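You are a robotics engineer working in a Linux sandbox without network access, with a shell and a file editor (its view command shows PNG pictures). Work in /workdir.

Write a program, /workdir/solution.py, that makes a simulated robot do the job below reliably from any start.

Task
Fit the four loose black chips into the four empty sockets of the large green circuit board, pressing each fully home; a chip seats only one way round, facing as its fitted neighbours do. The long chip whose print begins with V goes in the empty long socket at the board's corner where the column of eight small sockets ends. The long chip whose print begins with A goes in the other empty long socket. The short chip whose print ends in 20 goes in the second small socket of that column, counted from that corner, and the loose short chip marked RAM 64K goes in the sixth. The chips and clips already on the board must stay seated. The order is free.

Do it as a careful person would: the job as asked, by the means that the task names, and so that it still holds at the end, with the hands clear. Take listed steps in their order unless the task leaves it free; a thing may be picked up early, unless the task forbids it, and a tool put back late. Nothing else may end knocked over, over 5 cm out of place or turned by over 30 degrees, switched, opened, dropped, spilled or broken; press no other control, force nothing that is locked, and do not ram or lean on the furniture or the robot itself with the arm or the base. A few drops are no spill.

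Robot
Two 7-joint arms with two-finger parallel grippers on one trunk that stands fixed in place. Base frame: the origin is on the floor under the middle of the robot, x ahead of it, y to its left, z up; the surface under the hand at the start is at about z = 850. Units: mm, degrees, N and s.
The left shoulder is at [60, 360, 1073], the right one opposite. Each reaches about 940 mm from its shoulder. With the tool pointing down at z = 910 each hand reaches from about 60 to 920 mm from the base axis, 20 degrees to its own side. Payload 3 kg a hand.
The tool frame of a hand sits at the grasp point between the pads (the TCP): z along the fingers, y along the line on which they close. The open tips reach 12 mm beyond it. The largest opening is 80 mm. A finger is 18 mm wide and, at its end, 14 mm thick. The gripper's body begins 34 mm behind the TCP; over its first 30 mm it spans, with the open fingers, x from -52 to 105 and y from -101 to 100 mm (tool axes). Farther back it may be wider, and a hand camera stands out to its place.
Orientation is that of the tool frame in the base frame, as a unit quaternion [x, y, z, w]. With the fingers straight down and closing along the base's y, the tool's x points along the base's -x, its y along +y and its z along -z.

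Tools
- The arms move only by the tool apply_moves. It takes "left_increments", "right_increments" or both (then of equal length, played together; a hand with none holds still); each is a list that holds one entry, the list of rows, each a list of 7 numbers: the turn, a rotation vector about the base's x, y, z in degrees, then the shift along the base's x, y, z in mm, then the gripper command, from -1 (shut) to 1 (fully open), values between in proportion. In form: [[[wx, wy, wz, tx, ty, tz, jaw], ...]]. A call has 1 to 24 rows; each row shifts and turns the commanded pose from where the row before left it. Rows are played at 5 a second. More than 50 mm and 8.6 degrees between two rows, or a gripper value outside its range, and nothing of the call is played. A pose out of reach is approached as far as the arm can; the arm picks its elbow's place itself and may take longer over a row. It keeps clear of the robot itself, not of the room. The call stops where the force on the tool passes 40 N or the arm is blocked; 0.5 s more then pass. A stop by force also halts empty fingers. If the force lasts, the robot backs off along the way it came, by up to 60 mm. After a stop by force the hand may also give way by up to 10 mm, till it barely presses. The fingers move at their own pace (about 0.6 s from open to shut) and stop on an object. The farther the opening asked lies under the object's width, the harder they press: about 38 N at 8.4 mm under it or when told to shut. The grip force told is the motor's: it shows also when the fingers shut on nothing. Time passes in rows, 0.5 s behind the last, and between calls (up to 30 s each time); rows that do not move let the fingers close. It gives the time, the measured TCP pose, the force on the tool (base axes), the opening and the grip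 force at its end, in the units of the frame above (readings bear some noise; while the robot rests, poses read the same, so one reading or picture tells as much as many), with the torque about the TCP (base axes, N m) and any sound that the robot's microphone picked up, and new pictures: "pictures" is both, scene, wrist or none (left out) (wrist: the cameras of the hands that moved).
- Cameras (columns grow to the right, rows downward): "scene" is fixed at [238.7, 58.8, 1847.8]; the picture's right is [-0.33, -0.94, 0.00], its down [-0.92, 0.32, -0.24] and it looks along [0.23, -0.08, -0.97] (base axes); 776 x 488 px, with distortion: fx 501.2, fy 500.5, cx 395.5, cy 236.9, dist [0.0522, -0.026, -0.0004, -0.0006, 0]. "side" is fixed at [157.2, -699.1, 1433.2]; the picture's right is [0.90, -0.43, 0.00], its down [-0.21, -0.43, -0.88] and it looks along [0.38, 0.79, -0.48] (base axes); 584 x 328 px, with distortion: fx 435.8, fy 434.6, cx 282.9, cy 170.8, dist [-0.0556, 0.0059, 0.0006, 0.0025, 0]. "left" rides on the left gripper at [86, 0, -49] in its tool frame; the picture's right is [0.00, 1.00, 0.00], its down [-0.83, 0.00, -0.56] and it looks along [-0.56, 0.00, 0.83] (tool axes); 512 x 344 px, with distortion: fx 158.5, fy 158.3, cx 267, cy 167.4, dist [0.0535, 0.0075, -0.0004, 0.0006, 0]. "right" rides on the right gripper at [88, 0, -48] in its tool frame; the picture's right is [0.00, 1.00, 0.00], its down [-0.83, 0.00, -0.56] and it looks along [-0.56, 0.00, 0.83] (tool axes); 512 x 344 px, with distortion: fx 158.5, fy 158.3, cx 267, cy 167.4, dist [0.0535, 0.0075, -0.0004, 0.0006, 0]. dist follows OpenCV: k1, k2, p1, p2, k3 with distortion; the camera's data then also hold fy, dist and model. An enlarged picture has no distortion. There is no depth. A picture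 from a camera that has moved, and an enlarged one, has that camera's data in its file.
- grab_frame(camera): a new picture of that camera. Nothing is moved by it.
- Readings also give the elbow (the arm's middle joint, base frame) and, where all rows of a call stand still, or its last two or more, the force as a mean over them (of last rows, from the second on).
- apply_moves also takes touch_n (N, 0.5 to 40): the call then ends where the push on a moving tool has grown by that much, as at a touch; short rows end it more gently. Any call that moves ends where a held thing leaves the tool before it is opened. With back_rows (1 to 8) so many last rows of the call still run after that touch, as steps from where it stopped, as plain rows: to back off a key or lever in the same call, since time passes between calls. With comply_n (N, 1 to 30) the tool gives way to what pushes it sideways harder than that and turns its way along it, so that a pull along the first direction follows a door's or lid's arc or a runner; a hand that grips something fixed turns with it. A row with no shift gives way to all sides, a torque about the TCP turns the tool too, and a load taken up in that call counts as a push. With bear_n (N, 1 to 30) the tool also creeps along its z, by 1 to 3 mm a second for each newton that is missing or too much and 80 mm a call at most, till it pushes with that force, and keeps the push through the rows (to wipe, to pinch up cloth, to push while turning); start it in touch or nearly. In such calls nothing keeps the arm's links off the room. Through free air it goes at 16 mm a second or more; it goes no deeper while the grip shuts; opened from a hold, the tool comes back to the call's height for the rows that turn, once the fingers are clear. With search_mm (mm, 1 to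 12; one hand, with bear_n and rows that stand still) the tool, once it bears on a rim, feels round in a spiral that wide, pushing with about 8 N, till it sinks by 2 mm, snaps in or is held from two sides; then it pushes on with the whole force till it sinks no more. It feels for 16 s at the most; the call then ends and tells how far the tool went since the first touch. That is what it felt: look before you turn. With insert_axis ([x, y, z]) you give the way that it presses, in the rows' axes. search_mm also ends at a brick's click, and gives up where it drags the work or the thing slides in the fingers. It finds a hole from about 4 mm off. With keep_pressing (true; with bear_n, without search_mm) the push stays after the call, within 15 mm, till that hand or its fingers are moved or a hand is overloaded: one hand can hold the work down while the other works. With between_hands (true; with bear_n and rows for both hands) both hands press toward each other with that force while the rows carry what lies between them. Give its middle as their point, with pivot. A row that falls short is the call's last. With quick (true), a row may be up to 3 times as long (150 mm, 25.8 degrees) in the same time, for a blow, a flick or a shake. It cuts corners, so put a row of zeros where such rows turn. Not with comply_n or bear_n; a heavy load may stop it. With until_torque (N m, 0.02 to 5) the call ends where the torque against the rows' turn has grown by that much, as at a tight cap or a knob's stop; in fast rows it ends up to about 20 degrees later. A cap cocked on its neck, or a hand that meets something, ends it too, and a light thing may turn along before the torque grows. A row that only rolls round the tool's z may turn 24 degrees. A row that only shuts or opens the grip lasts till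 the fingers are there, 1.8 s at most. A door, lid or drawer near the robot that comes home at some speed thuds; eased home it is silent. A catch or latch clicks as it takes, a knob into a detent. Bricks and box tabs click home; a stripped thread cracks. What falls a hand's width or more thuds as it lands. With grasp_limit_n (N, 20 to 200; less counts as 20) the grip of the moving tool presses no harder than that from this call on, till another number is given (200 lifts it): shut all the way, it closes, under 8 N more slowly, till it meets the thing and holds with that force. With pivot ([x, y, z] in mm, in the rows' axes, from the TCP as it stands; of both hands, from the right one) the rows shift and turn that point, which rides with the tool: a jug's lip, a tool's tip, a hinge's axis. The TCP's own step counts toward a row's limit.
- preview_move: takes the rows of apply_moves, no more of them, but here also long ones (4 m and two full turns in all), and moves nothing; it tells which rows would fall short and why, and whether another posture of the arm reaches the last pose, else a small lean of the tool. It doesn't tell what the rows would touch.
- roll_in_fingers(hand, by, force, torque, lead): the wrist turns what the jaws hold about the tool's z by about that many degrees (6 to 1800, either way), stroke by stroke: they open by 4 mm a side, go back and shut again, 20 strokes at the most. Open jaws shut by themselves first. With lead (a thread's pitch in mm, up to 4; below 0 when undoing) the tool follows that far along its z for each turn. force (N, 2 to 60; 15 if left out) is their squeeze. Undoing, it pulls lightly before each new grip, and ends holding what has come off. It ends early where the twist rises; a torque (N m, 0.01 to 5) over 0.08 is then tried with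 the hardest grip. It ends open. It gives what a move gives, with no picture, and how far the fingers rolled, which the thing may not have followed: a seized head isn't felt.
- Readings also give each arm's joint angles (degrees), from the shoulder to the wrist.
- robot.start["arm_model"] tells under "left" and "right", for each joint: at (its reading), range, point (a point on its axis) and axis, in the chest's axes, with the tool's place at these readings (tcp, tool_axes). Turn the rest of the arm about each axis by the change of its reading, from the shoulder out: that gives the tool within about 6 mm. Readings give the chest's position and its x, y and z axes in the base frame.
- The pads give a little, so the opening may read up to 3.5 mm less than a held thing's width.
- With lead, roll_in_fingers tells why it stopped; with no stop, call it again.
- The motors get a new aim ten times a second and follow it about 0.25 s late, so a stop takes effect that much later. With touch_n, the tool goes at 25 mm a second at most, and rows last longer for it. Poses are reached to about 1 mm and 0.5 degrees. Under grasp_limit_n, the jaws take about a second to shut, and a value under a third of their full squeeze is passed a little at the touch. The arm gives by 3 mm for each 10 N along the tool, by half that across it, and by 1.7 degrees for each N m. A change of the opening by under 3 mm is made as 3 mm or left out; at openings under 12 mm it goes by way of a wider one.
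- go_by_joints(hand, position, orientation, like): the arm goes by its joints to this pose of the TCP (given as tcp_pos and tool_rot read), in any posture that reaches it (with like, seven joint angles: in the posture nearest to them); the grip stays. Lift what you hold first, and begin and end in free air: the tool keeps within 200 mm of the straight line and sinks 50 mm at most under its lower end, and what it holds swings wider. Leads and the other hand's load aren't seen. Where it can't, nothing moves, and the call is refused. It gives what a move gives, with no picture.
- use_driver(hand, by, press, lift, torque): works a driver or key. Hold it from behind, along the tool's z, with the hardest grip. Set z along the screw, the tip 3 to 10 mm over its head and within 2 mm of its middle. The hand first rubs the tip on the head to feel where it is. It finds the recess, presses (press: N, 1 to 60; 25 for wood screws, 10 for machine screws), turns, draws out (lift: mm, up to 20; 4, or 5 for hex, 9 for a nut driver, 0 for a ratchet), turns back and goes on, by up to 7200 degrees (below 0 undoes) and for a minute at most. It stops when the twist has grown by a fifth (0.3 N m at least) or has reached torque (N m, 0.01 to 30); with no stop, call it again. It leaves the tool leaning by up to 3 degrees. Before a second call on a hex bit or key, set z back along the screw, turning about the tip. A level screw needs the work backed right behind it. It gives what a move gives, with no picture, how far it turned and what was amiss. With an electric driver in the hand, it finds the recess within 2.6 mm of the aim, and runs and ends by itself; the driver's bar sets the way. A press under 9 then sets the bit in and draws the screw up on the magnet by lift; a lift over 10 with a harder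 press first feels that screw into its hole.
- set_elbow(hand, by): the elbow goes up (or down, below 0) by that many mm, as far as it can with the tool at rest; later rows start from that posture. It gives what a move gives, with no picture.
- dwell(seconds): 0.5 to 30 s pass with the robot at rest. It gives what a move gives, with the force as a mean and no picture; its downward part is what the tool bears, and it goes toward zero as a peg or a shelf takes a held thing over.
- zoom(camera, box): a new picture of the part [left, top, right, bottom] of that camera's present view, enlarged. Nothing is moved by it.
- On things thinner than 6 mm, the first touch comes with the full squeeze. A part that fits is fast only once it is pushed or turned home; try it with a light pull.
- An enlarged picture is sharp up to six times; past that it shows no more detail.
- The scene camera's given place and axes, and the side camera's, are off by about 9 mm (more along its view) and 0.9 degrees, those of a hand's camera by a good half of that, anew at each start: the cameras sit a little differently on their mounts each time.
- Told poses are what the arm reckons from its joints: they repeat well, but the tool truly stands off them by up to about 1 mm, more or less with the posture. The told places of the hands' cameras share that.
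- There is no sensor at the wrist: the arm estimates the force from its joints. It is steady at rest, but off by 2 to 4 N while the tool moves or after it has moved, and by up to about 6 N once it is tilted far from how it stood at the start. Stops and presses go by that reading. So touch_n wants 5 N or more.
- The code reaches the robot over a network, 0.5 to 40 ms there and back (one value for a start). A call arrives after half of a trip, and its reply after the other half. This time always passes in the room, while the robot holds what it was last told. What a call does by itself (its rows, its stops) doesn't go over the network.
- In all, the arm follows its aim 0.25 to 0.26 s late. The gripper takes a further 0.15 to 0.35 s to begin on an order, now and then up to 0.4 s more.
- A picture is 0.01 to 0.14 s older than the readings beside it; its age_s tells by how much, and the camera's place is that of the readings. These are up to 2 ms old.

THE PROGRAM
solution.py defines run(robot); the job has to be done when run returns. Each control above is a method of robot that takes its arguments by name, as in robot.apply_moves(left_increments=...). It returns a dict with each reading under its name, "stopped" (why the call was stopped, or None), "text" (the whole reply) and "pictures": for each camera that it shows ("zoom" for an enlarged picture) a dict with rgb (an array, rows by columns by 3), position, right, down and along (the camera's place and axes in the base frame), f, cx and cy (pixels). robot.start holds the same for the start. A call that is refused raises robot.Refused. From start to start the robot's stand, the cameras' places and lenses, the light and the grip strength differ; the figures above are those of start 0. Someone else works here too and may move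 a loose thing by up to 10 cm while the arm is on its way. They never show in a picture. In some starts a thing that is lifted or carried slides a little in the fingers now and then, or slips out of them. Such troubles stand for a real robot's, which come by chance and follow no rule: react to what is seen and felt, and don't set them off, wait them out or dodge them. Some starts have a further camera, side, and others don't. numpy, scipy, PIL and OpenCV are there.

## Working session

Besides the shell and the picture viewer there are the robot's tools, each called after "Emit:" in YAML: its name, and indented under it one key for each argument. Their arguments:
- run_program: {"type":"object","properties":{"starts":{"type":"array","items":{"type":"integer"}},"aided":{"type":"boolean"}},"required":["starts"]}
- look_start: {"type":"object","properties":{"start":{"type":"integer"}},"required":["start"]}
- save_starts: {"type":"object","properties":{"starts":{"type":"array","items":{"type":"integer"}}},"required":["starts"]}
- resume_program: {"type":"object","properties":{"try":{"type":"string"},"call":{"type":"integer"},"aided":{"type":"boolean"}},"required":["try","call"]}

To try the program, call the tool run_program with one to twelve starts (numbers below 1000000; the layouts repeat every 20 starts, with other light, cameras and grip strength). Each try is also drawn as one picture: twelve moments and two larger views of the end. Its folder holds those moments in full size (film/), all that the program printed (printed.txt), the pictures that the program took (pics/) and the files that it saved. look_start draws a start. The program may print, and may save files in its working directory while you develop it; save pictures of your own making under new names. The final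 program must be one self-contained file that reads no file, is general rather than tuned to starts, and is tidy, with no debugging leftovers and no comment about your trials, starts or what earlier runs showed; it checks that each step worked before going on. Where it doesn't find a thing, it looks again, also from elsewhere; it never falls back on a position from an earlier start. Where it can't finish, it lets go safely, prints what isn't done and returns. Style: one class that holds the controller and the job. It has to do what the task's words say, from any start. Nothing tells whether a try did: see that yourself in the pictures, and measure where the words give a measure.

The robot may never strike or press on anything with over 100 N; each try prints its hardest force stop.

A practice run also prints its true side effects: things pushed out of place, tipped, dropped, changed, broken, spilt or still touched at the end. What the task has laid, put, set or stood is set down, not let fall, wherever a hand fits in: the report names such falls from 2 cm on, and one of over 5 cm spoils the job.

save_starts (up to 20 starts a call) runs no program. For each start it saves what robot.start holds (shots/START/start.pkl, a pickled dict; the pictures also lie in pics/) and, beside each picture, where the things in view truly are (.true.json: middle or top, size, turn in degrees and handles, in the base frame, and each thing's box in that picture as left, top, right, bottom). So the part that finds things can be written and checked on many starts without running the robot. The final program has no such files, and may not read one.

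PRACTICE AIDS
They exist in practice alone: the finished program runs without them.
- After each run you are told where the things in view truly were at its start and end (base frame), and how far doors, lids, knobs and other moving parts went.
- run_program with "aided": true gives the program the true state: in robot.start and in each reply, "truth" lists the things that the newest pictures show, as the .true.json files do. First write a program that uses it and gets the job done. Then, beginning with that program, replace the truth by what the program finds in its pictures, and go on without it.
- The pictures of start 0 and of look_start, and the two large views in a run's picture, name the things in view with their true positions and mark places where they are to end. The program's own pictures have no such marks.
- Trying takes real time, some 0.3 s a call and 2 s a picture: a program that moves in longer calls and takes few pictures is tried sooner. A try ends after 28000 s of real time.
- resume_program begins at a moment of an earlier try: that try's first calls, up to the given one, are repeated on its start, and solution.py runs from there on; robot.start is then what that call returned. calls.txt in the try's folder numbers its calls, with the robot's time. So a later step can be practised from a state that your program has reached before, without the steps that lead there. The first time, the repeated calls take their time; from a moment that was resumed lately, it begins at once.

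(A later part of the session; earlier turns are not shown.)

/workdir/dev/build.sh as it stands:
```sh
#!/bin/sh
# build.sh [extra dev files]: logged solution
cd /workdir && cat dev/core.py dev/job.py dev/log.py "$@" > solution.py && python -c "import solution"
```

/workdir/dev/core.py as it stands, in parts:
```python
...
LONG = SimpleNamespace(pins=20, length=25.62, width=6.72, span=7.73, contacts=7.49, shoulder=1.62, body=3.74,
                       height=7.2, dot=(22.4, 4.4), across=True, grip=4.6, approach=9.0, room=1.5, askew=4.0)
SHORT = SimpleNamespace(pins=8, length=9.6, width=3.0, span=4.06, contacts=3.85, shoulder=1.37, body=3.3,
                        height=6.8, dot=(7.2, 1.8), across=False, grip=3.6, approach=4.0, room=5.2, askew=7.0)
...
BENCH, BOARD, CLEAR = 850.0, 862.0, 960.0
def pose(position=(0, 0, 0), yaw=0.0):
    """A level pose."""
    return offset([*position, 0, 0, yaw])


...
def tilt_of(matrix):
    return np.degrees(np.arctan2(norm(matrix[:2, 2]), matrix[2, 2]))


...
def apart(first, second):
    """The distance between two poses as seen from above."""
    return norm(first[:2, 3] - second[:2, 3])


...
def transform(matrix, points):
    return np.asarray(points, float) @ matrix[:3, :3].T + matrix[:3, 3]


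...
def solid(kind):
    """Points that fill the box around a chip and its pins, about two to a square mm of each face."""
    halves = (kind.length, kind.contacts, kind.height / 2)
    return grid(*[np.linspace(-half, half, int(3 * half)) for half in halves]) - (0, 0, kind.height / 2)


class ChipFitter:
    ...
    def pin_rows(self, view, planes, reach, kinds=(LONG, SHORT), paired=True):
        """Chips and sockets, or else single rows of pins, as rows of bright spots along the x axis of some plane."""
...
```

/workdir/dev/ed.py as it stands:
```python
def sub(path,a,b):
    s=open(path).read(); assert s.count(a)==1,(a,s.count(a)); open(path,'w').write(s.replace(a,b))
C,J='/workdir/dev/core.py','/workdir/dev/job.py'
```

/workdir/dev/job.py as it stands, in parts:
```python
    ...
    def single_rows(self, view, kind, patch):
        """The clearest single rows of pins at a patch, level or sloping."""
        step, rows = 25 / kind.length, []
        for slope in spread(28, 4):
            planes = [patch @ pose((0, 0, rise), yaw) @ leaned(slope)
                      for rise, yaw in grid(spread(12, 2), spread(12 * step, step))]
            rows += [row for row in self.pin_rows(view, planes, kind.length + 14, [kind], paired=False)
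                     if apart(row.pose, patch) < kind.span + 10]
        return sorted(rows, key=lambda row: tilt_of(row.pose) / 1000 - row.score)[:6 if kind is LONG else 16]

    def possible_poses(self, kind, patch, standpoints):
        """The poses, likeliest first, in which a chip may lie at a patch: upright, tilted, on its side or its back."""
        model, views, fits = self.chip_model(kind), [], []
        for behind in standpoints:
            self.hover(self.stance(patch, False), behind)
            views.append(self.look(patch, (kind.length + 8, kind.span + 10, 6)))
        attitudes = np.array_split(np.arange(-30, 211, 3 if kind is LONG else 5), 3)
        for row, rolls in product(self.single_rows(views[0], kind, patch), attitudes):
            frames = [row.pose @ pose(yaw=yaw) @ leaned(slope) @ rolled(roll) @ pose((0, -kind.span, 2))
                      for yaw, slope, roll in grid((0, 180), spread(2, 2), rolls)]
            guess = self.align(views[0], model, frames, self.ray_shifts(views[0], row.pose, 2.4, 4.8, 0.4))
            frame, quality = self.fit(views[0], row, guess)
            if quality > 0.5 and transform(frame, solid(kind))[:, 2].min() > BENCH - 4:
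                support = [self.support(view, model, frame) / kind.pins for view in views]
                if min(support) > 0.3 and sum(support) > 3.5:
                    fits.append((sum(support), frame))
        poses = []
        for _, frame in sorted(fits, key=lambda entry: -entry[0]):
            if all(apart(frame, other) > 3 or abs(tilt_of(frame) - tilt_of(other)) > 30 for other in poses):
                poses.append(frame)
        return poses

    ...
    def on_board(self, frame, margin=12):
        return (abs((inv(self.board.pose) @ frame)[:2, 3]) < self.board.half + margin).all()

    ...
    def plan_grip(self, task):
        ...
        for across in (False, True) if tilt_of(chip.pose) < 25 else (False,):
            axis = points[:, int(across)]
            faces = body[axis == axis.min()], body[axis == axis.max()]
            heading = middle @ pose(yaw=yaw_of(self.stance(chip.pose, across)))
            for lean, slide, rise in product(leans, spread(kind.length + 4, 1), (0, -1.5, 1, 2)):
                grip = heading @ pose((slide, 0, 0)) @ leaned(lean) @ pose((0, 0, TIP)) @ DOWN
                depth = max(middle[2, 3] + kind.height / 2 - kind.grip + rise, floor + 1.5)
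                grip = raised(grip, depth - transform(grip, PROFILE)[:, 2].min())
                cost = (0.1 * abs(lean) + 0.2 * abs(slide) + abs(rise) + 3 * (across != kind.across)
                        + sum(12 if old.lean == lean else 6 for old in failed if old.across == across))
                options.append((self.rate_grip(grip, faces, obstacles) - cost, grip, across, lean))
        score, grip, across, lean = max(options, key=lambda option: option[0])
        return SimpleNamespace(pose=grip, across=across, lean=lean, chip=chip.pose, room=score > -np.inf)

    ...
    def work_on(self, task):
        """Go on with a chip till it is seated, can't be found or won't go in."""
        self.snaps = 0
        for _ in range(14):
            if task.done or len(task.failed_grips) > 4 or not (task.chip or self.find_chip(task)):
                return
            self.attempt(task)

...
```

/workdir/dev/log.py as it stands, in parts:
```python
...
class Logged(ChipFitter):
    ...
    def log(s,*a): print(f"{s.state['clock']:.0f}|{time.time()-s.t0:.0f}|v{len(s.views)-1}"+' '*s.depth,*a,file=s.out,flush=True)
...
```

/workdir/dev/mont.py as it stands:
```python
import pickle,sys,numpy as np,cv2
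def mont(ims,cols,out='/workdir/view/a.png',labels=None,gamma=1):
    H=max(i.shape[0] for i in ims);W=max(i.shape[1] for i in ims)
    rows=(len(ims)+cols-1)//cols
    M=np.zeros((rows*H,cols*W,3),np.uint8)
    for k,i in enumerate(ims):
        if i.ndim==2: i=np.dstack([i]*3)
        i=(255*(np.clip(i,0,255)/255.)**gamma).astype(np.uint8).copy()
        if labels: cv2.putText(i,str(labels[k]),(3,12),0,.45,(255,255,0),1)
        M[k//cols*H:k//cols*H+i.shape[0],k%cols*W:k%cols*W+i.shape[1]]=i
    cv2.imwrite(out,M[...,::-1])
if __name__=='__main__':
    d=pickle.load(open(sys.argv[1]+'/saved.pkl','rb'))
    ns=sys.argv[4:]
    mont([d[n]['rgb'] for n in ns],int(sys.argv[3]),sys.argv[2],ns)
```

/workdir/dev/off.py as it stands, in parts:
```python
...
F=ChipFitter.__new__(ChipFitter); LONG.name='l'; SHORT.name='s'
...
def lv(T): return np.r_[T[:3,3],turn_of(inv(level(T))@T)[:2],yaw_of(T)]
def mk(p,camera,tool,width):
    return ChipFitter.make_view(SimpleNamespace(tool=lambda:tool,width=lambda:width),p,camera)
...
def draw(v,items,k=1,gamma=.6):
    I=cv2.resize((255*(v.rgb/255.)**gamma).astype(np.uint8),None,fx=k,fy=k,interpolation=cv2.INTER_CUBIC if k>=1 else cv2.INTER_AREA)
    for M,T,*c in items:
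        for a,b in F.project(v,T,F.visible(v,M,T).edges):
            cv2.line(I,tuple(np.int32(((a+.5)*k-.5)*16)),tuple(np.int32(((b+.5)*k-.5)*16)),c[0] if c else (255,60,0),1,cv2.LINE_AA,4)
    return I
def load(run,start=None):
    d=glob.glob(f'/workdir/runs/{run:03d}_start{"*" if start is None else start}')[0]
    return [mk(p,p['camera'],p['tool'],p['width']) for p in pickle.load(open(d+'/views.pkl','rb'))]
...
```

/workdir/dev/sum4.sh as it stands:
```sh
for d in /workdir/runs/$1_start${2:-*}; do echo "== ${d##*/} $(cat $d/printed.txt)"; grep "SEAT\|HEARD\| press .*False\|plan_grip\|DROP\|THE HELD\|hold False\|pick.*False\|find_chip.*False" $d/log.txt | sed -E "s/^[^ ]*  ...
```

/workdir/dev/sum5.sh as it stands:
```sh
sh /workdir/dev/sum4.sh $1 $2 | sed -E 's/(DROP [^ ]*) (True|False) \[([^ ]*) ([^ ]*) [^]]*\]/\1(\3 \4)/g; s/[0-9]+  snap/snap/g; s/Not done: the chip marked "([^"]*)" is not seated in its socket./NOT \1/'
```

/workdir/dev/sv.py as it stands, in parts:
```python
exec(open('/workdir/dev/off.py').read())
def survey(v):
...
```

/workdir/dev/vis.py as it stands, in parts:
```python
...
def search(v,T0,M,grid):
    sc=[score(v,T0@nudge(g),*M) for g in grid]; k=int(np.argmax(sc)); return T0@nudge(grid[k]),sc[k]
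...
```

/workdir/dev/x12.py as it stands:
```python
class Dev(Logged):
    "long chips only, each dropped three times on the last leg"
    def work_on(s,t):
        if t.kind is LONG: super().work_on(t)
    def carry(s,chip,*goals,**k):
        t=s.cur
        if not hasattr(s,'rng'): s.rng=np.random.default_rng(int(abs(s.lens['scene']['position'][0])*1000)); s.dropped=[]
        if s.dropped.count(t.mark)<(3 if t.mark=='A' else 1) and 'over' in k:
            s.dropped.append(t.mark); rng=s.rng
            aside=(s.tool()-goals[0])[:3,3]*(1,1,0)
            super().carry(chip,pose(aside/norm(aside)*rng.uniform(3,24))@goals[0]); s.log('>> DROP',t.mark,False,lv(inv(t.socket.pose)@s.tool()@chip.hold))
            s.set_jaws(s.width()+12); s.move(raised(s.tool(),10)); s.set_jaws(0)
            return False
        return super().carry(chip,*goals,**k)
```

Emit:
run_program:
  starts: [118,120,121,122]
  aided: true

```text
start 118: the program ran to its end; ended at 643 s after 464 calls; force stops 0; side effects: none; picture: runs/027_start118/film.png
truly, at the start (base frame, mm): circuit board middle [693.0, -116.0, 865.0], turned -90.0 degrees; tester socket lever middle [585.0, 289.0, 901.0], turned to 0.0 degrees (shut 0.0, open 85.0); test key middle [592.0, 230.0, 878.0], slid to -0.0 (shut 0.0, open 2.0); block battery middle [670.0, 269.0, 888.0], turned -90.0 degrees; memory chip tester middle [618.0, 260.0, 872.0], turned -90.0 degrees; windowed chip middle [553.0, 378.0, 859.0], turned -92.0 degrees; windowed chip middle [591.0, 378.0, 859.0], turned -87.0 degrees; block battery middle [652.0, 336.0, 858.0], turned -6.0 degrees; chip tray middle [572.0, 400.0, 854.0], turned -90.0 degrees; processor chip middle [622.0, -126.0, 861.0], turned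 -90.0 degrees; eraser timer dial middle [724.0, 338.0, 884.0], turned to 0.0 degrees (shut 0.0, open 270.0); eraser start key middle [732.0, 384.0, 909.0], slid to -0.0 (shut 0.0, open 2.0); red banana plug middle [566.0, -445.0, 855.0], turned 63.0 degrees; black banana plug middle [638.0, -445.0, 855.0], turned 82.0 degrees; display chip middle [622.0, -63.0, 861.0], turned -90.0 degrees; spare memory chip middle [470.0, 100.0, 853.0], turned -90.0 degrees
truly, at the end (base frame, mm): circuit board middle [694.0, -116.0, 865.0], turned -90.0 degrees; red test probe middle [534.0, -466.0, 856.0], turned -90.0 degrees; windowed chip middle [553.0, 378.0, 859.0], turned -92.0 degrees; red banana plug middle [566.0, -445.0, 855.0], turned 63.0 degrees; tester socket lever middle [585.0, 289.0, 901.0], turned to 0.0 degrees (shut 0.0, open 85.0); chip tray middle [572.0, 400.0, 854.0], turned -90.0 degrees; windowed chip middle [591.0, 378.0, 859.0], turned -87.0 degrees; black test probe middle [606.0, -466.0, 856.0], turned -90.0 degrees; flux brush middle [542.0, 600.0, 860.0], turned -86.0 degrees; black banana plug middle [638.0, -445.0, 855.0], turned 82.0 degrees; test key middle [592.0, 230.0, 878.0], slid to -0.0 (shut 0.0, open 2.0); block battery middle [652.0, 336.0, 858.0], turned -6.0 degrees; memory chip tester middle [618.0, 260.0, 872.0], turned -90.0 degrees; cartridge middle [659.0, 523.0, 860.0], turned -85.0 degrees; block battery middle [670.0, 269.0, 888.0], turned -90.0 degrees; eraser start key middle [732.0, 384.0, 909.0], slid to -0.0 (shut 0.0, open 2.0)
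truly, parts that move: tester socket lever turns from 0 (shut) to 85 (open) degrees: 0 at the start, 0 to 0 on the way, 0 at the end; test key slides from 0 (shut) to 2 (open) mm: -0 at the start, -0 to -0 on the way, -0 at the end; eraser timer dial turns from 0 (shut) to 270 (open) degrees: 0 at the start, 0 to 0 on the way, 0 at the end; eraser start key slides from 0 (shut) to 2 (open) mm: -0 at the start, -0 to -0 on the way, -0 at the end; channel switch slides from 0 (shut) to 4 (open) mm: 0 at the start, 0 to 0 on the way, 0 at the end; colour trimmer turns from 0 (shut) to 240 (open) degrees: 40 at the start, 40 to 40 on the way, 40 at the end; board power switch turns from 0 (shut) to 22 (open) degrees: -0 at the start, -0 to -0 on the way, -0 at the end
Not done: the chip marked "20" is not seated in its socket.
Not done: the chip marked "64K" is not seated in its socket.

start 120: the program ran to its end; ended at 534 s after 394 calls; force stops 0; side effects: none; picture: runs/027_start120/film.png
truly, at the start (base frame, mm): circuit board middle [693.0, -66.0, 865.0], turned -90.0 degrees; tester socket lever middle [585.0, 339.0, 901.0], turned to 0.0 degrees (shut 0.0, open 85.0); test key middle [592.0, 280.0, 878.0], slid to -0.0 (shut 0.0, open 2.0); block battery middle [670.0, 319.0, 888.0], turned -90.0 degrees; memory chip tester middle [618.0, 310.0, 872.0], turned -90.0 degrees; spare memory chip middle [470.0, 150.0, 853.0], turned -90.0 degrees; black banana plug middle [638.0, -395.0, 855.0], turned 82.0 degrees; processor chip middle [622.0, -76.0, 861.0], turned -90.0 degrees; colour trimmer middle [633.0, 94.0, 860.0], turned to 40.0 degrees (shut 0.0, open 240.0); red banana plug middle [566.0, -395.0, 855.0], turned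 63.0 degrees; brass wool tip cleaner middle [695.0, -422.0, 864.0], turned -90.0 degrees; U16 memory chip middle [654.0, 86.0, 861.0], turned -90.0 degrees; black test probe middle [606.0, -416.0, 856.0], turned -90.0 degrees; block battery middle [652.0, 386.0, 858.0], turned -6.0 degrees; reading glasses middle [794.0, -345.0, 858.0], turned -102.0 degrees; U14 memory chip middle [679.0, 86.0, 861.0], turned -90.0 degrees
truly, at the end (base frame, mm): circuit board middle [694.0, -66.0, 865.0], turned -90.0 degrees; tester socket lever middle [585.0, 339.0, 901.0], turned to 0.0 degrees (shut 0.0, open 85.0); red test probe middle [534.0, -416.0, 856.0], turned -90.0 degrees; windowed chip middle [553.0, 428.0, 859.0], turned -92.0 degrees; red banana plug middle [566.0, -395.0, 855.0], turned 63.0 degrees; chip tray middle [572.0, 450.0, 854.0], turned -90.0 degrees; windowed chip middle [591.0, 428.0, 859.0], turned -87.0 degrees; black test probe middle [606.0, -416.0, 856.0], turned -90.0 degrees; test key middle [592.0, 280.0, 878.0], slid to -0.0 (shut 0.0, open 2.0); memory chip tester middle [618.0, 310.0, 872.0], turned -90.0 degrees; black banana plug middle [638.0, -395.0, 855.0], turned 82.0 degrees; block battery middle [652.0, 386.0, 858.0], turned -6.0 degrees; block battery middle [670.0, 319.0, 888.0], turned -90.0 degrees; flux brush middle [542.0, 650.0, 860.0], turned -86.0 degrees; battery cell middle [495.0, -650.0, 857.0], turned -82.0 degrees; brass wool tip cleaner middle [695.0, -422.0, 864.0], turned -90.0 degrees
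truly, parts that move: tester socket lever turns from 0 (shut) to 85 (open) degrees: 0 at the start, 0 to 0 on the way, 0 at the end; test key slides from 0 (shut) to 2 (open) mm: -0 at the start, -0 to -0 on the way, -0 at the end; colour trimmer turns from 0 (shut) to 240 (open) degrees: 40 at the start, 40 to 40 on the way, 40 at the end; eraser start key slides from 0 (shut) to 2 (open) mm: -0 at the start, -0 to -0 on the way, -0 at the end; channel switch slides from 0 (shut) to 4 (open) mm: 0 at the start, 0 to 0 on the way, 0 at the end; board power switch turns from 0 (shut) to 22 (open) degrees: -0 at the start, -0 to -0 on the way, -0 at the end; multimeter dial turns from 0 (shut) to 150 (open) degrees: -0 at the start, -0 to -0 on the way, -0 at the end
Not done: the chip marked "20" is not seated in its socket.
Not done: the chip marked "64K" is not seated in its socket.

start 121: the program ran to its end; ended at 527 s after 393 calls; force stops 0; side effects: none; picture: runs/027_start121/film.png
truly, at the start (base frame, mm): circuit board middle [643.0, -116.0, 865.0], turned -90.0 degrees; tester socket lever middle [535.0, 289.0, 901.0], turned to 0.0 degrees (shut 0.0, open 85.0); test key middle [542.0, 230.0, 878.0], slid to -0.0 (shut 0.0, open 2.0); memory chip tester middle [568.0, 260.0, 872.0], turned -90.0 degrees; block battery middle [620.0, 269.0, 888.0], turned -90.0 degrees; processor chip middle [572.0, -126.0, 861.0], turned -90.0 degrees; windowed chip middle [503.0, 378.0, 859.0], turned -92.0 degrees; block battery middle [602.0, 336.0, 858.0], turned -6.0 degrees; windowed chip middle [541.0, 378.0, 859.0], turned -87.0 degrees; spare memory chip middle [420.0, 100.0, 853.0], turned -90.0 degrees; chip tray middle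 [522.0, 400.0, 854.0], turned -90.0 degrees; eraser timer dial middle [674.0, 338.0, 884.0], turned to 0.0 degrees (shut 0.0, open 270.0); red banana plug middle [516.0, -445.0, 855.0], turned 63.0 degrees; display chip middle [572.0, -63.0, 861.0], turned -90.0 degrees; black banana plug middle [588.0, -445.0, 855.0], turned 82.0 degrees; eraser start key middle [682.0, 384.0, 909.0], slid to -0.0 (shut 0.0, open 2.0)
truly, at the end (base frame, mm): circuit board middle [644.0, -116.0, 865.0], turned -90.0 degrees; windowed chip middle [503.0, 378.0, 859.0], turned -92.0 degrees; red test probe middle [484.0, -466.0, 856.0], turned -90.0 degrees; tester socket lever middle [535.0, 289.0, 901.0], turned to 0.0 degrees (shut 0.0, open 85.0); red banana plug middle [516.0, -445.0, 855.0], turned 63.0 degrees; chip tray middle [522.0, 400.0, 854.0], turned -90.0 degrees; windowed chip middle [541.0, 378.0, 859.0], turned -87.0 degrees; black test probe middle [556.0, -466.0, 856.0], turned -90.0 degrees; black banana plug middle [588.0, -445.0, 855.0], turned 82.0 degrees; flux brush middle [492.0, 600.0, 860.0], turned -86.0 degrees; block battery middle [602.0, 336.0, 858.0], turned -6.0 degrees; eraser start key middle [682.0, 384.0, 909.0], slid to -0.0 (shut 0.0, open 2.0); cartridge middle [609.0, 523.0, 860.0], turned -85.0 degrees; test key middle [542.0, 230.0, 878.0], slid to -0.0 (shut 0.0, open 2.0); memory chip tester middle [568.0, 260.0, 872.0], turned -90.0 degrees; block battery middle [620.0, 269.0, 888.0], turned -90.0 degrees
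truly, parts that move: tester socket lever turns from 0 (shut) to 85 (open) degrees: 0 at the start, 0 to 0 on the way, 0 at the end; test key slides from 0 (shut) to 2 (open) mm: -0 at the start, -0 to -0 on the way, -0 at the end; eraser timer dial turns from 0 (shut) to 270 (open) degrees: 0 at the start, 0 to 0 on the way, 0 at the end; eraser start key slides from 0 (shut) to 2 (open) mm: -0 at the start, -0 to -0 on the way, -0 at the end; channel switch slides from 0 (shut) to 4 (open) mm: 0 at the start, 0 to 0 on the way, 0 at the end; colour trimmer turns from 0 (shut) to 240 (open) degrees: 40 at the start, 40 to 40 on the way, 40 at the end; board power switch turns from 0 (shut) to 22 (open) degrees: -0 at the start, -0 to -0 on the way, -0 at the end; multimeter dial turns from 0 (shut) to 150 (open) degrees: -0 at the start, -0 to -0 on the way, -0 at the end
Not done: the chip marked "20" is not seated in its socket.
Not done: the chip marked "64K" is not seated in its socket.

start 122: the program ran to its end; ended at 799 s after 576 calls; force stops 0; side effects: none; picture: runs/027_start122/film.png
truly, at the start (base frame, mm): circuit board middle [693.0, -116.0, 865.0], turned -90.0 degrees; tester socket lever middle [585.0, 290.0, 901.0], turned to 0.0 degrees (shut 0.0, open 85.0); test key middle [592.0, 230.0, 878.0], slid to -0.0 (shut 0.0, open 2.0); memory chip tester middle [618.0, 260.0, 872.0], turned -90.0 degrees; block battery middle [670.0, 270.0, 888.0], turned -90.0 degrees; windowed chip middle [553.0, 378.0, 859.0], turned -92.0 degrees; spare memory chip middle [470.0, 100.0, 853.0], turned -90.0 degrees; windowed chip middle [591.0, 378.0, 859.0], turned -87.0 degrees; block battery middle [652.0, 336.0,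 858.0], turned -6.0 degrees; chip tray middle [572.0, 400.0, 854.0], turned -90.0 degrees; processor chip middle [622.0, -126.0, 861.0], turned -90.0 degrees; black banana plug middle [638.0, -445.0, 855.0], turned 82.0 degrees; red banana plug middle [566.0, -445.0, 855.0], turned 63.0 degrees; eraser timer dial middle [724.0, 338.0, 884.0], turned to 0.0 degrees (shut 0.0, open 270.0); eraser start key middle [732.0, 384.0, 909.0], slid to -0.0 (shut 0.0, open 2.0); black test probe middle [606.0, -466.0, 856.0], turned -90.0 degrees
truly, at the end (base frame, mm): circuit board middle [693.0, -116.0, 865.0], turned -90.0 degrees; red test probe middle [534.0, -466.0, 856.0], turned -90.0 degrees; windowed chip middle [553.0, 378.0, 859.0], turned -92.0 degrees; red banana plug middle [566.0, -445.0, 855.0], turned 63.0 degrees; tester socket lever middle [585.0, 290.0, 901.0], turned to 0.0 degrees (shut 0.0, open 85.0); chip tray middle [572.0, 400.0, 854.0], turned -90.0 degrees; windowed chip middle [591.0, 378.0, 859.0], turned -87.0 degrees; black test probe middle [606.0, -466.0, 856.0], turned -90.0 degrees; flux brush middle [542.0, 600.0, 860.0], turned -86.0 degrees; black banana plug middle [638.0, -445.0, 855.0], turned 82.0 degrees; test key middle [592.0, 230.0, 878.0], slid to -0.0 (shut 0.0, open 2.0); block battery middle [652.0, 336.0, 858.0], turned -6.0 degrees; memory chip tester middle [618.0, 260.0, 872.0], turned -90.0 degrees; cartridge middle [659.0, 523.0, 860.0], turned -85.0 degrees; block battery middle [670.0, 270.0, 888.0], turned -90.0 degrees; eraser start key middle [732.0, 384.0, 909.0], slid to -0.0 (shut 0.0, open 2.0)
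truly, parts that move: tester socket lever turns from 0 (shut) to 85 (open) degrees: 0 at the start, 0 to 0 on the way, 0 at the end; test key slides from 0 (shut) to 2 (open) mm: -0 at the start, -0 to -0 on the way, -0 at the end; eraser timer dial turns from 0 (shut) to 270 (open) degrees: 0 at the start, 0 to 0 on the way, 0 at the end; eraser start key slides from 0 (shut) to 2 (open) mm: -0 at the start, -0 to -0 on the way, -0 at the end; channel switch slides from 0 (shut) to 4 (open) mm: 0 at the start, 0 to 0 on the way, 0 at the end; colour trimmer turns from 0 (shut) to 240 (open) degrees: 40 at the start, 40 to 40 on the way, 40 at the end; board power switch turns from 0 (shut) to 22 (open) degrees: -0 at the start, -0 to -0 on the way, -0 at the end; multimeter dial turns from 0 (shut) to 150 (open) degrees: -0 at the start, -0 to -0 on the way, -0 at the end
Not done: the chip marked "V" is not seated in its socket.
Not done: the chip marked "20" is not seated in its socket.
Not done: the chip marked "64K" is not seated in its socket.
Not done: the chip marked "A" is not seated in its socket.
```

```bash
cd /workdir; sh dev/sum5.sh 027; awk '/DROP V/{f=1} f' runs/027_start122/log.txt | grep "DROP\|plan_grip\|possible_poses\|new_patches.*= \[\|identify\| pick \|HEARD\|CORR" | head -24 | cut -c1-230
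```

```text
== 027_start118 NOT 20
NOT 64K
G(450,-0)t1 T0;>> DROP V(-0.2 20.3);G(603,0)t1 T0;G(450,-0)t0 T0;SEAT V(0.9 -0.3 -0.1);snap;G(449,-100)t2 T0;>> DROP A(0.5 17.5);G(638,-192)t11 F0;LEFT;G(514,-161)t0 T0;LEFT;>> DROP A(-0.3 12.9);G(600,-194)t2 T0;NOPICK;G(605,-194)t3 F0;G(454,-100)t0 T0;>> DROP A(0.1 19.5);G(639,-192)t6 T0;LEFT;NOPICK;G(639,-193)t6 F0;LEFT;G(576,-190)t1 T0;SEAT A(-0.3 -0.1 -0.2);snap;
== 027_start120 NOT 20
NOT 64K
G(449,49)t1 T0;>> DROP V(-0.1 12.1);G(606,50)t1 T0;G(449,48)t1 T0;SEAT V(0.0 0.5 0.3);snap;G(450,-50)t0 T0;>> DROP A(0.1 10.7);G(641,-141)t14 T8;G(449,-47)t1 T0;>> DROP A(0.6 22.1);G(636,-145)t17 F8;G(452,-47)t1 T0;>> DROP A(0.3 10.4);G(641,-140)t14 T0;G(453,-43)t0 T0;SEAT A(-1.2 -0.3 0.2);snap;
== 027_start121 NOT 20
NOT 64K
G(400,-0)t1 T0;>> DROP V(-0.3 15.3);G(555,1)t2 T0;G(401,-1)t0 T0;SEAT V(0.1 0.3 0;snap;G(400,-99)t2 T0;>> DROP A(-0.0 21.8);G(584,-195)t7 T0;LEFT;G(407,-88)t1 T0;>> DROP A(0.1 18.0);G(589,-192)t6 F0;G(398,-87)t1 T0;>> DROP A(0.4 19.3);G(590,-192)t5 F0;G(387,-88)t1 T0;SEAT A(-0.5 -0.9 0.1);snap;
== 027_start122 NOT V
NOT 20
NOT 64K
NOT A
G(450,0)t0 T0;>> DROP V(0.0 20.3);G(622,3)t12 False;G(621,-1)t12 T0;NOPICK;G(622,3)t12 False;G(622,-1)t12 T0;NOPICK;find_chip V = False;G(450,-99)t0 T0;>> DROP A(-0.3 6.6);G(650,-190)t0 F0;NOPICK;G(650,-190)t1 T0;NOPICK;G(650,-190)t0 F-8;NOPICK;G(650,-190)t0 T-8;NOPICK;G(650,-190)t0 F8;NOPICK;G(622,3)t12 False;
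58|112|v23   >> DROP V False [0.0 20.3 17.8 -0.0 0.2 -0.2]
70|143|v24   new_patches [670.8 -101.5 862.0 0.0 0.0 0.0],view,L = [601.6 4.5 862.0 0.0 0.0 89.6]
83|209|v26   possible_poses L,[601.6 4.5 862.0 0.0 0.0 89.6],60,5 = [622.1 3.6 861.1 11.7 0.3 89.6]
114|239|v28   identify L[622.1 3.6 861.1 11.7 0.3 89.6] = False
114|241|v30  plan_grip L[622.1 3.6 861.1 11.7 0.3 89.6] tilt 12 False
122|267|v31   new_patches [670.8 -101.5 862.0 0.0 0.0 0.0],view,L = [601.5 3.6 862.0 0.0 0.0 89.3]
136|303|v33   possible_poses L,[601.5 3.6 862.0 0.0 0.0 89.3],60,5 = [621.8 -1.6 861.2 11.7 -1.5 90.9]
162|328|v35   identify L[621.8 -1.6 861.2 11.7 -1.5 90.9] = False
162|331|v37  plan_grip L[621.8 -1.6 861.2 11.7 -1.5 90.9] tilt 12 ('[619.7 15.4 870.7 5.0 -0.1 -89.1]', True, 0.0)
167|335|v37  pick L[621.8 -1.6 861.2 11.7 -1.5 90.9] = False
175|360|v38   new_patches [670.8 -101.5 862.0 0.0 0.0 0.0],view,L = [601.4 3.3 862.0 0.0 0.0 89.1]
190|397|v40   possible_poses L,[601.4 3.3 862.0 0.0 0.0 89.1],60,5 = [622.0 3.5 861.1 11.7 0.5 89.5]
216|420|v42   identify L[622.0 3.5 861.1 11.7 0.5 89.5] = False
216|422|v44  plan_grip L[622.0 3.5 861.1 11.7 0.5 89.5] tilt 12 False
225|446|v45   new_patches [670.8 -101.5 862.0 0.0 0.0 0.0],view,L = [601.5 3.3 862.0 0.0 0.0 89.4]
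239|479|v47   possible_poses L,[601.5 3.3 862.0 0.0 0.0 89.4],60,5 = [622.1 -1.4 861.3 11.8 -1.5 91.0]
266|502|v49   identify L[622.1 -1.4 861.3 11.8 -1.5 91.0] = False
266|505|v51  plan_grip L[622.1 -1.4 861.3 11.8 -1.5 91.0] tilt 12 ('[620.0 15.7 870.7 5.0 -0.1 -89.0]', True, 0.0)
271|510|v51  pick L[622.1 -1.4 861.3 11.8 -1.5 91.0] = False
278|531|v52   new_patches [670.8 -101.5 862.0 0.0 0.0 0.0],view,L = [601.4 3.3 862.0 0.0 0.0 89.4]
293|565|v54   possible_poses L,[601.4 3.3 862.0 0.0 0.0 89.4],60,5 = 
319|618|v56   possible_poses L,[601.4 3.3 862.0 0.0 0.0 89.4],0,100 = 
344|667|v58   possible_poses L,[623.1 -1.4 856.0 0.0 0.0 91.0],60,5 = [620.9 -1.6 863.1 4.3 -2.1 -91.3],[621.0 3.5 863.1 4.3 1.3 -89.4]
374|697|v60   identify L[620.9 -1.6 863.1 -4.3 2.1 88.7] = True
```

```bash
cd /workdir; awk '/DROP V/{f=1} f' runs/027_start122/log.txt | grep "v26 " | grep -v play | cut -c1-150 | awk '!s[$3 $4 $5 $NF]++' | head -24;  awk '/DROP A/{f=1} f' runs/027_start122/log.txt | grep -A4 "plan_grip" | grep -v " fit \|locate\|attempt\|^--" | cut -c1-150 | head -10; python - <<'E'
exec(open('dev/off.py').read())
import re
L=open('runs/027_start122/log.txt').read(); i=int(re.search(r'v(\d+) +possible_poses',L[L.index('DROP A'):]).group(1)); print(i)
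vs=load(27,122)
mont([draw(vs[i],[]) for i in (25,26,i-1,i)],2)
E
```

```text
83|171|v26    fit L[614.1 1.0 860.0 0.0 0.0 91.5] = [621.7 3.5 860.5 3.5 1.2 89.1],0.55
83|171|v26    support [621.7 3.5 860.5 3.5 1.2 89.1] 34 q0.55
83|171|v26    support [621.7 3.5 860.5 3.5 1.2 89.1] 15 q0.48
83|173|v26    fit L[614.1 1.0 860.0 0.0 0.0 91.5] = [612.8 1.2 851.3 129.0 -0.9 91.0],0.28
83|176|v26    fit L[614.1 1.0 860.0 0.0 0.0 91.5] = [622.4 1.0 855.3 -167.2 0.3 -88.8],0.36
83|178|v26    fit L[613.8 1.2 860.2 0.0 4.0 86.6] = [622.1 3.6 861.1 11.7 0.3 89.6],0.56
83|178|v26    support [622.1 3.6 861.1 11.7 0.3 89.6] 36 q0.56
83|178|v26    support [622.1 3.6 861.1 11.7 0.3 89.6] 53 q0.62
83|180|v26    fit L[613.8 1.2 860.2 0.0 4.0 86.6] = [612.6 0.9 851.8 128.9 0.9 88.9],0.33
83|183|v26    fit L[613.8 1.2 860.2 0.0 4.0 86.6] = [620.3 3.2 855.2 176.3 -0.2 -92.7],0.34
83|185|v26    fit L[613.0 0.7 861.7 -0.0 -4.0 93.5] = [620.6 1.3 863.4 -7.8 -5.4 93.7],0.49
83|187|v26    fit L[613.0 0.7 861.7 -0.0 -4.0 93.5] = [612.8 1.3 851.4 128.8 -1.1 91.2],0.28
83|190|v26    fit L[613.0 0.7 861.7 -0.0 -4.0 93.5] = [621.3 -0.5 854.6 179.8 0.0 -88.1],0.32
83|192|v26    fit L[613.1 1.5 862.3 -0.0 8.0 84.7] = [622.2 1.0 860.8 11.6 1.0 89.2],0.59
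83|192|v26    support [622.2 1.0 860.8 11.6 1.0 89.2] 45 q0.60
83|192|v26    support [622.2 1.0 860.8 11.6 1.0 89.2] 43 q0.58
83|194|v26    fit L[613.1 1.5 862.3 -0.0 8.0 84.7] = [612.6 0.9 851.8 128.9 0.9 88.9],0.33
83|197|v26    fit L[613.1 1.5 862.3 -0.0 8.0 84.7] = [622.2 5.3 857.4 -168.2 -0.9 -94.5],0.26
83|199|v26    fit L[612.3 0.7 863.4 -0.0 -8.0 93.5] = [620.9 -1.4 862.5 -3.4 -2.6 91.7],0.52
83|199|v26    support [620.9 -1.4 862.5 -3.4 -2.6 91.7] 38 q0.57
83|199|v26    support [620.9 -1.4 862.5 -3.4 -2.6 91.7] 8 q0.44
83|201|v26    fit L[612.3 0.7 863.4 -0.0 -8.0 93.5] = [613.1 1.6 852.9 119.2 -2.7 92.6],0.26
83|204|v26    fit L[612.3 0.7 863.4 -0.0 -8.0 93.5] = [619.3 3.2 855.5 170.3 0.6 -86.8],0.30
83|205|v26    fit L[610.1 -8.8 865.0 0.0 -12.0 97.4] = [619.9 -3.6 864.4 -6.4 -6.1 94.4],0.47
573|1095|v92  plan_grip L[650.7 -190.5 865.1 0.0 0.4 112.5] tilt 0 ('[649.6 -190.5 873.4 -1.9 -4.6 22.6]', False, 0.0)
578|1100|v92   play r 17 [649.5 -190.8 887.1 -1.9 -4.7 22.7] F [0.2, -0.1, 1.0] w 59.4  
580|1102|v92   play r 6 6 [649.6 -190.6 878.8 -1.8 -4.7 22.7] F [-0.8, 0.3, 1.3] w 59.4 F CHANGED BY AS MUCH AS WAS AS 
580|1102|v92  pick L[650.7 -190.5 865.1 0.0 0.4 112.5] = False
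617|1180|v98  plan_grip L[650.6 -190.5 865.5 -0.0 0.5 112.6] tilt 1 ('[657.6 -209.9 873.4 -4.6 1.9 112.5]', True, 0.0)
620|1183|v98   play r 8 [657.9 -210.2 887.4 -4.4 1.6 112.5] F [0.1, -0.9, -0.7] w 23.2  
621|1186|v98   play r 6 6 [657.8 -210.8 881.1 -4.7 1.9 112.4] F [-0.8, 0.0, 1.4] w 23.2 F CHANGED BY AS MUCH AS WAS AS 
621|1186|v98  pick L[650.6 -190.5 865.5 -0.0 0.5 112.6] = False
658|1259|v104  plan_grip L[650.8 -190.5 865.0 -0.4 0.3 112.6] tilt 0 ('[648.2 -191.1 874.2 -2.0 -12.6 23.0]', False, -8.0)
663|1263|v104   play r 18 [647.8 -191.6 887.6 -1.7 -12.5 23.2] F [-0.5, -0.7, 0.2] w 59.4  
89
```

View /workdir/view/a.png

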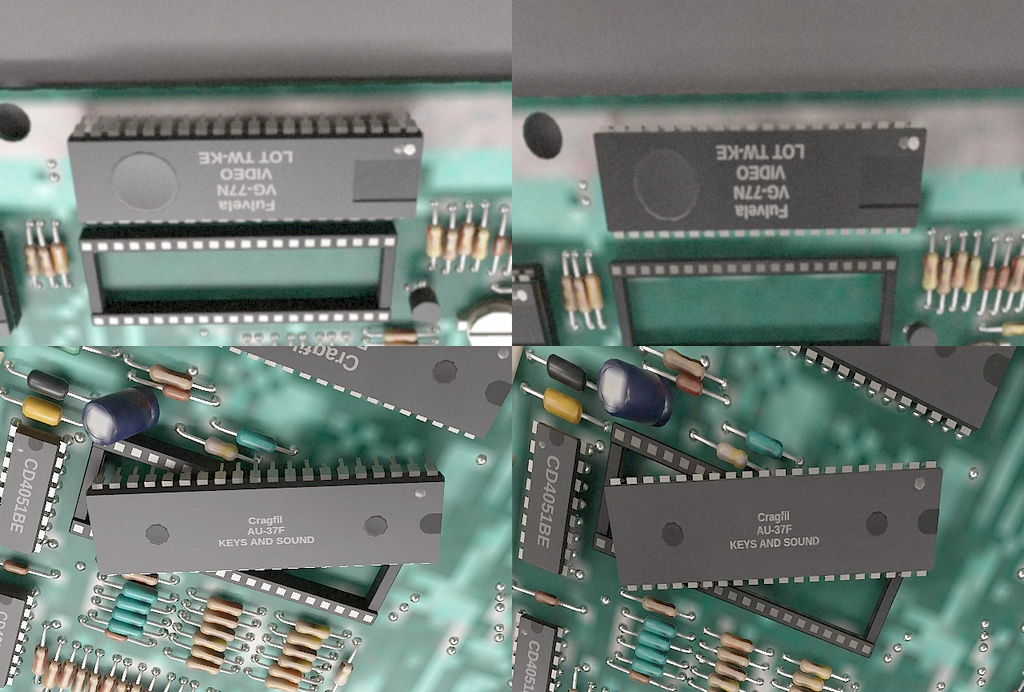

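```bash
cd /workdir; python - <<'E'
exec(open('dev/ed.py').read())
sub(J,'''        """The clearest single rows of pins at a patch, level or sloping."""
        step, rows = 25 / kind.length, []
''','''        """The clearest single rows of pins at a patch, level ones and sloping ones."""
        step, flat, sloping = 25 / kind.length, [], []
''')
sub(J,'''            rows += [row for row in self.pin_rows(view, planes, kind.length + 14, [kind], paired=False)
                     if apart(row.pose, patch) < kind.span + 10]
        return sorted(rows, key=lambda row: tilt_of(row.pose) / 1000 - row.score)[:6 if kind is LONG else 16]
''','''            rows = self.pin_rows(view, planes, kind.length + 14, [kind], paired=False)
            (sloping if slope else flat).extend(row for row in rows if apart(row.pose, patch) < kind.span + 10)
        return flat[:3] + sorted(sloping, key=lambda row: -row.score)[:5 if kind is LONG else 15]
''')
sub(J,'''            if quality > 0.5 and transform(frame, solid(kind))[:, 2].min() > BENCH - 4:
''','''            floor = BOARD - 5 if self.on_board(frame, -kind.length) else BENCH
            if quality > 0.5 and transform(frame, solid(kind))[:, 2].min() > floor - 3.5:
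''')
sub(J,'''                cost = (0.1 * abs(lean) + 0.2 * abs(slide) + abs(rise) + 3 * (across != kind.across)
                        + sum(12 if old.lean == lean else 6 for old in failed if old.across == across))
''','''                cost = 0.1 * abs(lean) + 0.2 * abs(slide) + abs(rise) + 3 * (across != kind.across)
                cost += sum(14 if old.lean == lean else 8 for old in failed
                            if old.across == across and apart(old.pose, grip) < 15)
''')
sub(J,'len(task.failed_grips) > 4','len(task.failed_grips) > 6')
E
cat > dev/pp.py <<'E'
# replay possible_poses of logged runs; prints only where the first pose changed.  pp.py RUN...
exec(open('/workdir/dev/off.py').read())
import re,os
from multiprocessing import Pool
def job(a):
    d,i,kind,patch,old,board=a
    vs=[mk(p,p['camera'],p['tool'],p['width']) for p in pickle.load(open(d+'/views.pkl','rb'))[i-1:i+1]]
    F.hover=lambda *a:None; F.look=lambda *a:vs.pop(0); F.board=board
    new=F.possible_poses(LONG if kind=='L' else SHORT,pose(patch[:3],patch[5]),(0,0))
    f=lambda v:'[%.0f %.0f %.1f t%.0f]'%(*v[:3],norm(v[3:5]))
    new=[lv(T) for T in new]
    same=(not new and not old) or (new and old and norm(new[0][:3]-old[0][:3])<3 and abs(norm(new[0][3:5])-norm(old[0][3:5]))<15)
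    return None if same else f"{d[14:]} v{i} {kind}{patch[:2]} old {' '.join(map(f,old[:3]))} new {' '.join(map(f,new[:3]))}"
jobs=[]
for run in sys.argv[1:]:
    for d in sorted(glob.glob(f'/workdir/runs/{run}_start*')):
        T=open(d+'/log.txt').read(); N=lambda s:np.array(s.split(),float)
        h,p=re.findall(r'green_outline view = \[(.*?)\]\[(.*?)\]',T)[1]; board=SimpleNamespace(half=N(h),pose=pose(N(p)[:3],N(p)[5]))
        for i,k,patch,old in re.findall(r'v(\d+) +possible_poses (.),\[(.*?)\].*? = (.*)',T)[:12]:
            jobs.append((d,int(i),k,N(patch),[N(o) for o in re.findall(r'\[(.*?)\]',old)],board))
cv2.setNumThreads(1)
with Pool(os.cpu_count()) as P: R=P.map(job,jobs,1)
print(len(jobs),'replayed'); print('\n'.join(r for r in R if r))
E
nproc; OMP_NUM_THREADS=1 timeout 570 python dev/pp.py 026 027
```

```text
2multiprocessing.pool.RemoteTraceback: 
"""
Traceback (most recent call last):
  File "/workdir/dev/pp.py", line 9, in job
    new=F.possible_poses(LONG if kind=='L' else SHORT,pose(patch[:3],patch[5]),(0,0))
  File "<string>", line 590, in possible_poses
  File "<string>", line 538, in stance
  File "<string>", line 157, in wrist_yaw
AttributeError: 'ChipFitter' object has no attribute 'hand'
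"""

The above exception was the direct cause of the following exception:

Traceback (most recent call last):
  File "/workdir/dev/pp.py", line 22, in <module>
    with Pool(os.cpu_count()) as P: R=P.map(job,jobs,1)
                                      ~~~~~^^^^^^^^^^^^
AttributeError: 'ChipFitter' object has no attribute 'hand'
```

```bash
cd /workdir; sed -i "s/F.hover=lambda/F.hand='left'; F.hover=lambda/" dev/pp.py; OMP_NUM_THREADS=1 OPENBLAS_NUM_THREADS=1 python dev/pp.py 026 027 2>&1 | tail -30
```

```text
Still running in the background as job /tmp/bash_jobs.1000/5099c9b55969 (pid 7753).
```

```bash
cat /tmp/bash_jobs.1000/5099c9b55969/stdout | cut -c1-200
```

```text
60 replayed
026_start112 v101 S[667.2  43.5] old [656 36 865.1 t9] [670 42 863.9 t2] [683 35 863.8 t2] new [670 42 863.7 t2] [656 36 863.6 t1]
026_start115 v54 S[665.3  38.6] old [654 36 865.7 t9] [667 38 864.9 t1] [680 36 864.5 t6] new [667 38 864.9 t1] [680 36 864.5 t6]
026_start116 v101 S[717.3  57.9] old  new [718 55 865.7 t7]
026_start118 v85 S[716.2  55.4] old [719 55 865.0 t6] [713 54 858.6 t65] new [720 52 863.4 t4]
027_start122 v26 L[601.6   4.5] old [622 4 861.1 t12] new [601 3 863.5 t1]
027_start122 v33 L[601.5   3.6] old [622 -2 861.2 t12] new [601 3 863.7 t1]
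027_start122 v40 L[601.4   3.3] old [622 4 861.1 t12] new [601 3 863.6 t1]
027_start122 v47 L[601.5   3.3] old [622 -1 861.3 t12] new [601 3 863.7 t1]
027_start122 v54 L[601.4   3.3] old  new [601 3 863.7 t1]
027_start122 v56 L[601.4   3.3] old  new [601 3 864.0 t1]
```

```bash
cd /workdir; sh dev/build.sh dev/x12.py; head -c 600 runs/027_start122/calls.txt; ls runs/027_start122/pics | head -5; ls runs/024_start100/pics | wc -l
```

```text
1 3.1 s apply_moves
2 3.2 s zoom
3 3.4 s zoom
4 6.8 s apply_moves
5 6.8 s zoom
6 7.0 s zoom
7 8.5 s apply_moves
8 8.5 s grab_frame
9 12.1 s apply_moves
10 12.1 s zoom
11 12.1 s zoom
12 12.2 s zoom
13 12.2 s zoom
14 12.2 s zoom
15 12.2 s zoom
16 12.2 s zoom
17 12.3 s zoom
18 12.3 s zoom
19 12.3 s zoom
20 12.3 s zoom
21 12.4 s zoom
22 12.4 s zoom
23 12.4 s zoom
24 12.4 s zoom
25 12.5 s zoom
26 16.5 s apply_moves
27 20.0 s apply_moves
28 20.0 s zoom
29 20.0 s zoom
30 20.1 s zoom
31 20.1 s zoom
32 20.1 s zoom
33 20.1 s zoom
34 20.1 s zoom
35 20.2 s zoom
36 20.2 s zoom
37 26.7 s apply_moves
38 26.7000_left.json
000_left.png
000_right.json
000_right.png
000_scene.json
176
```

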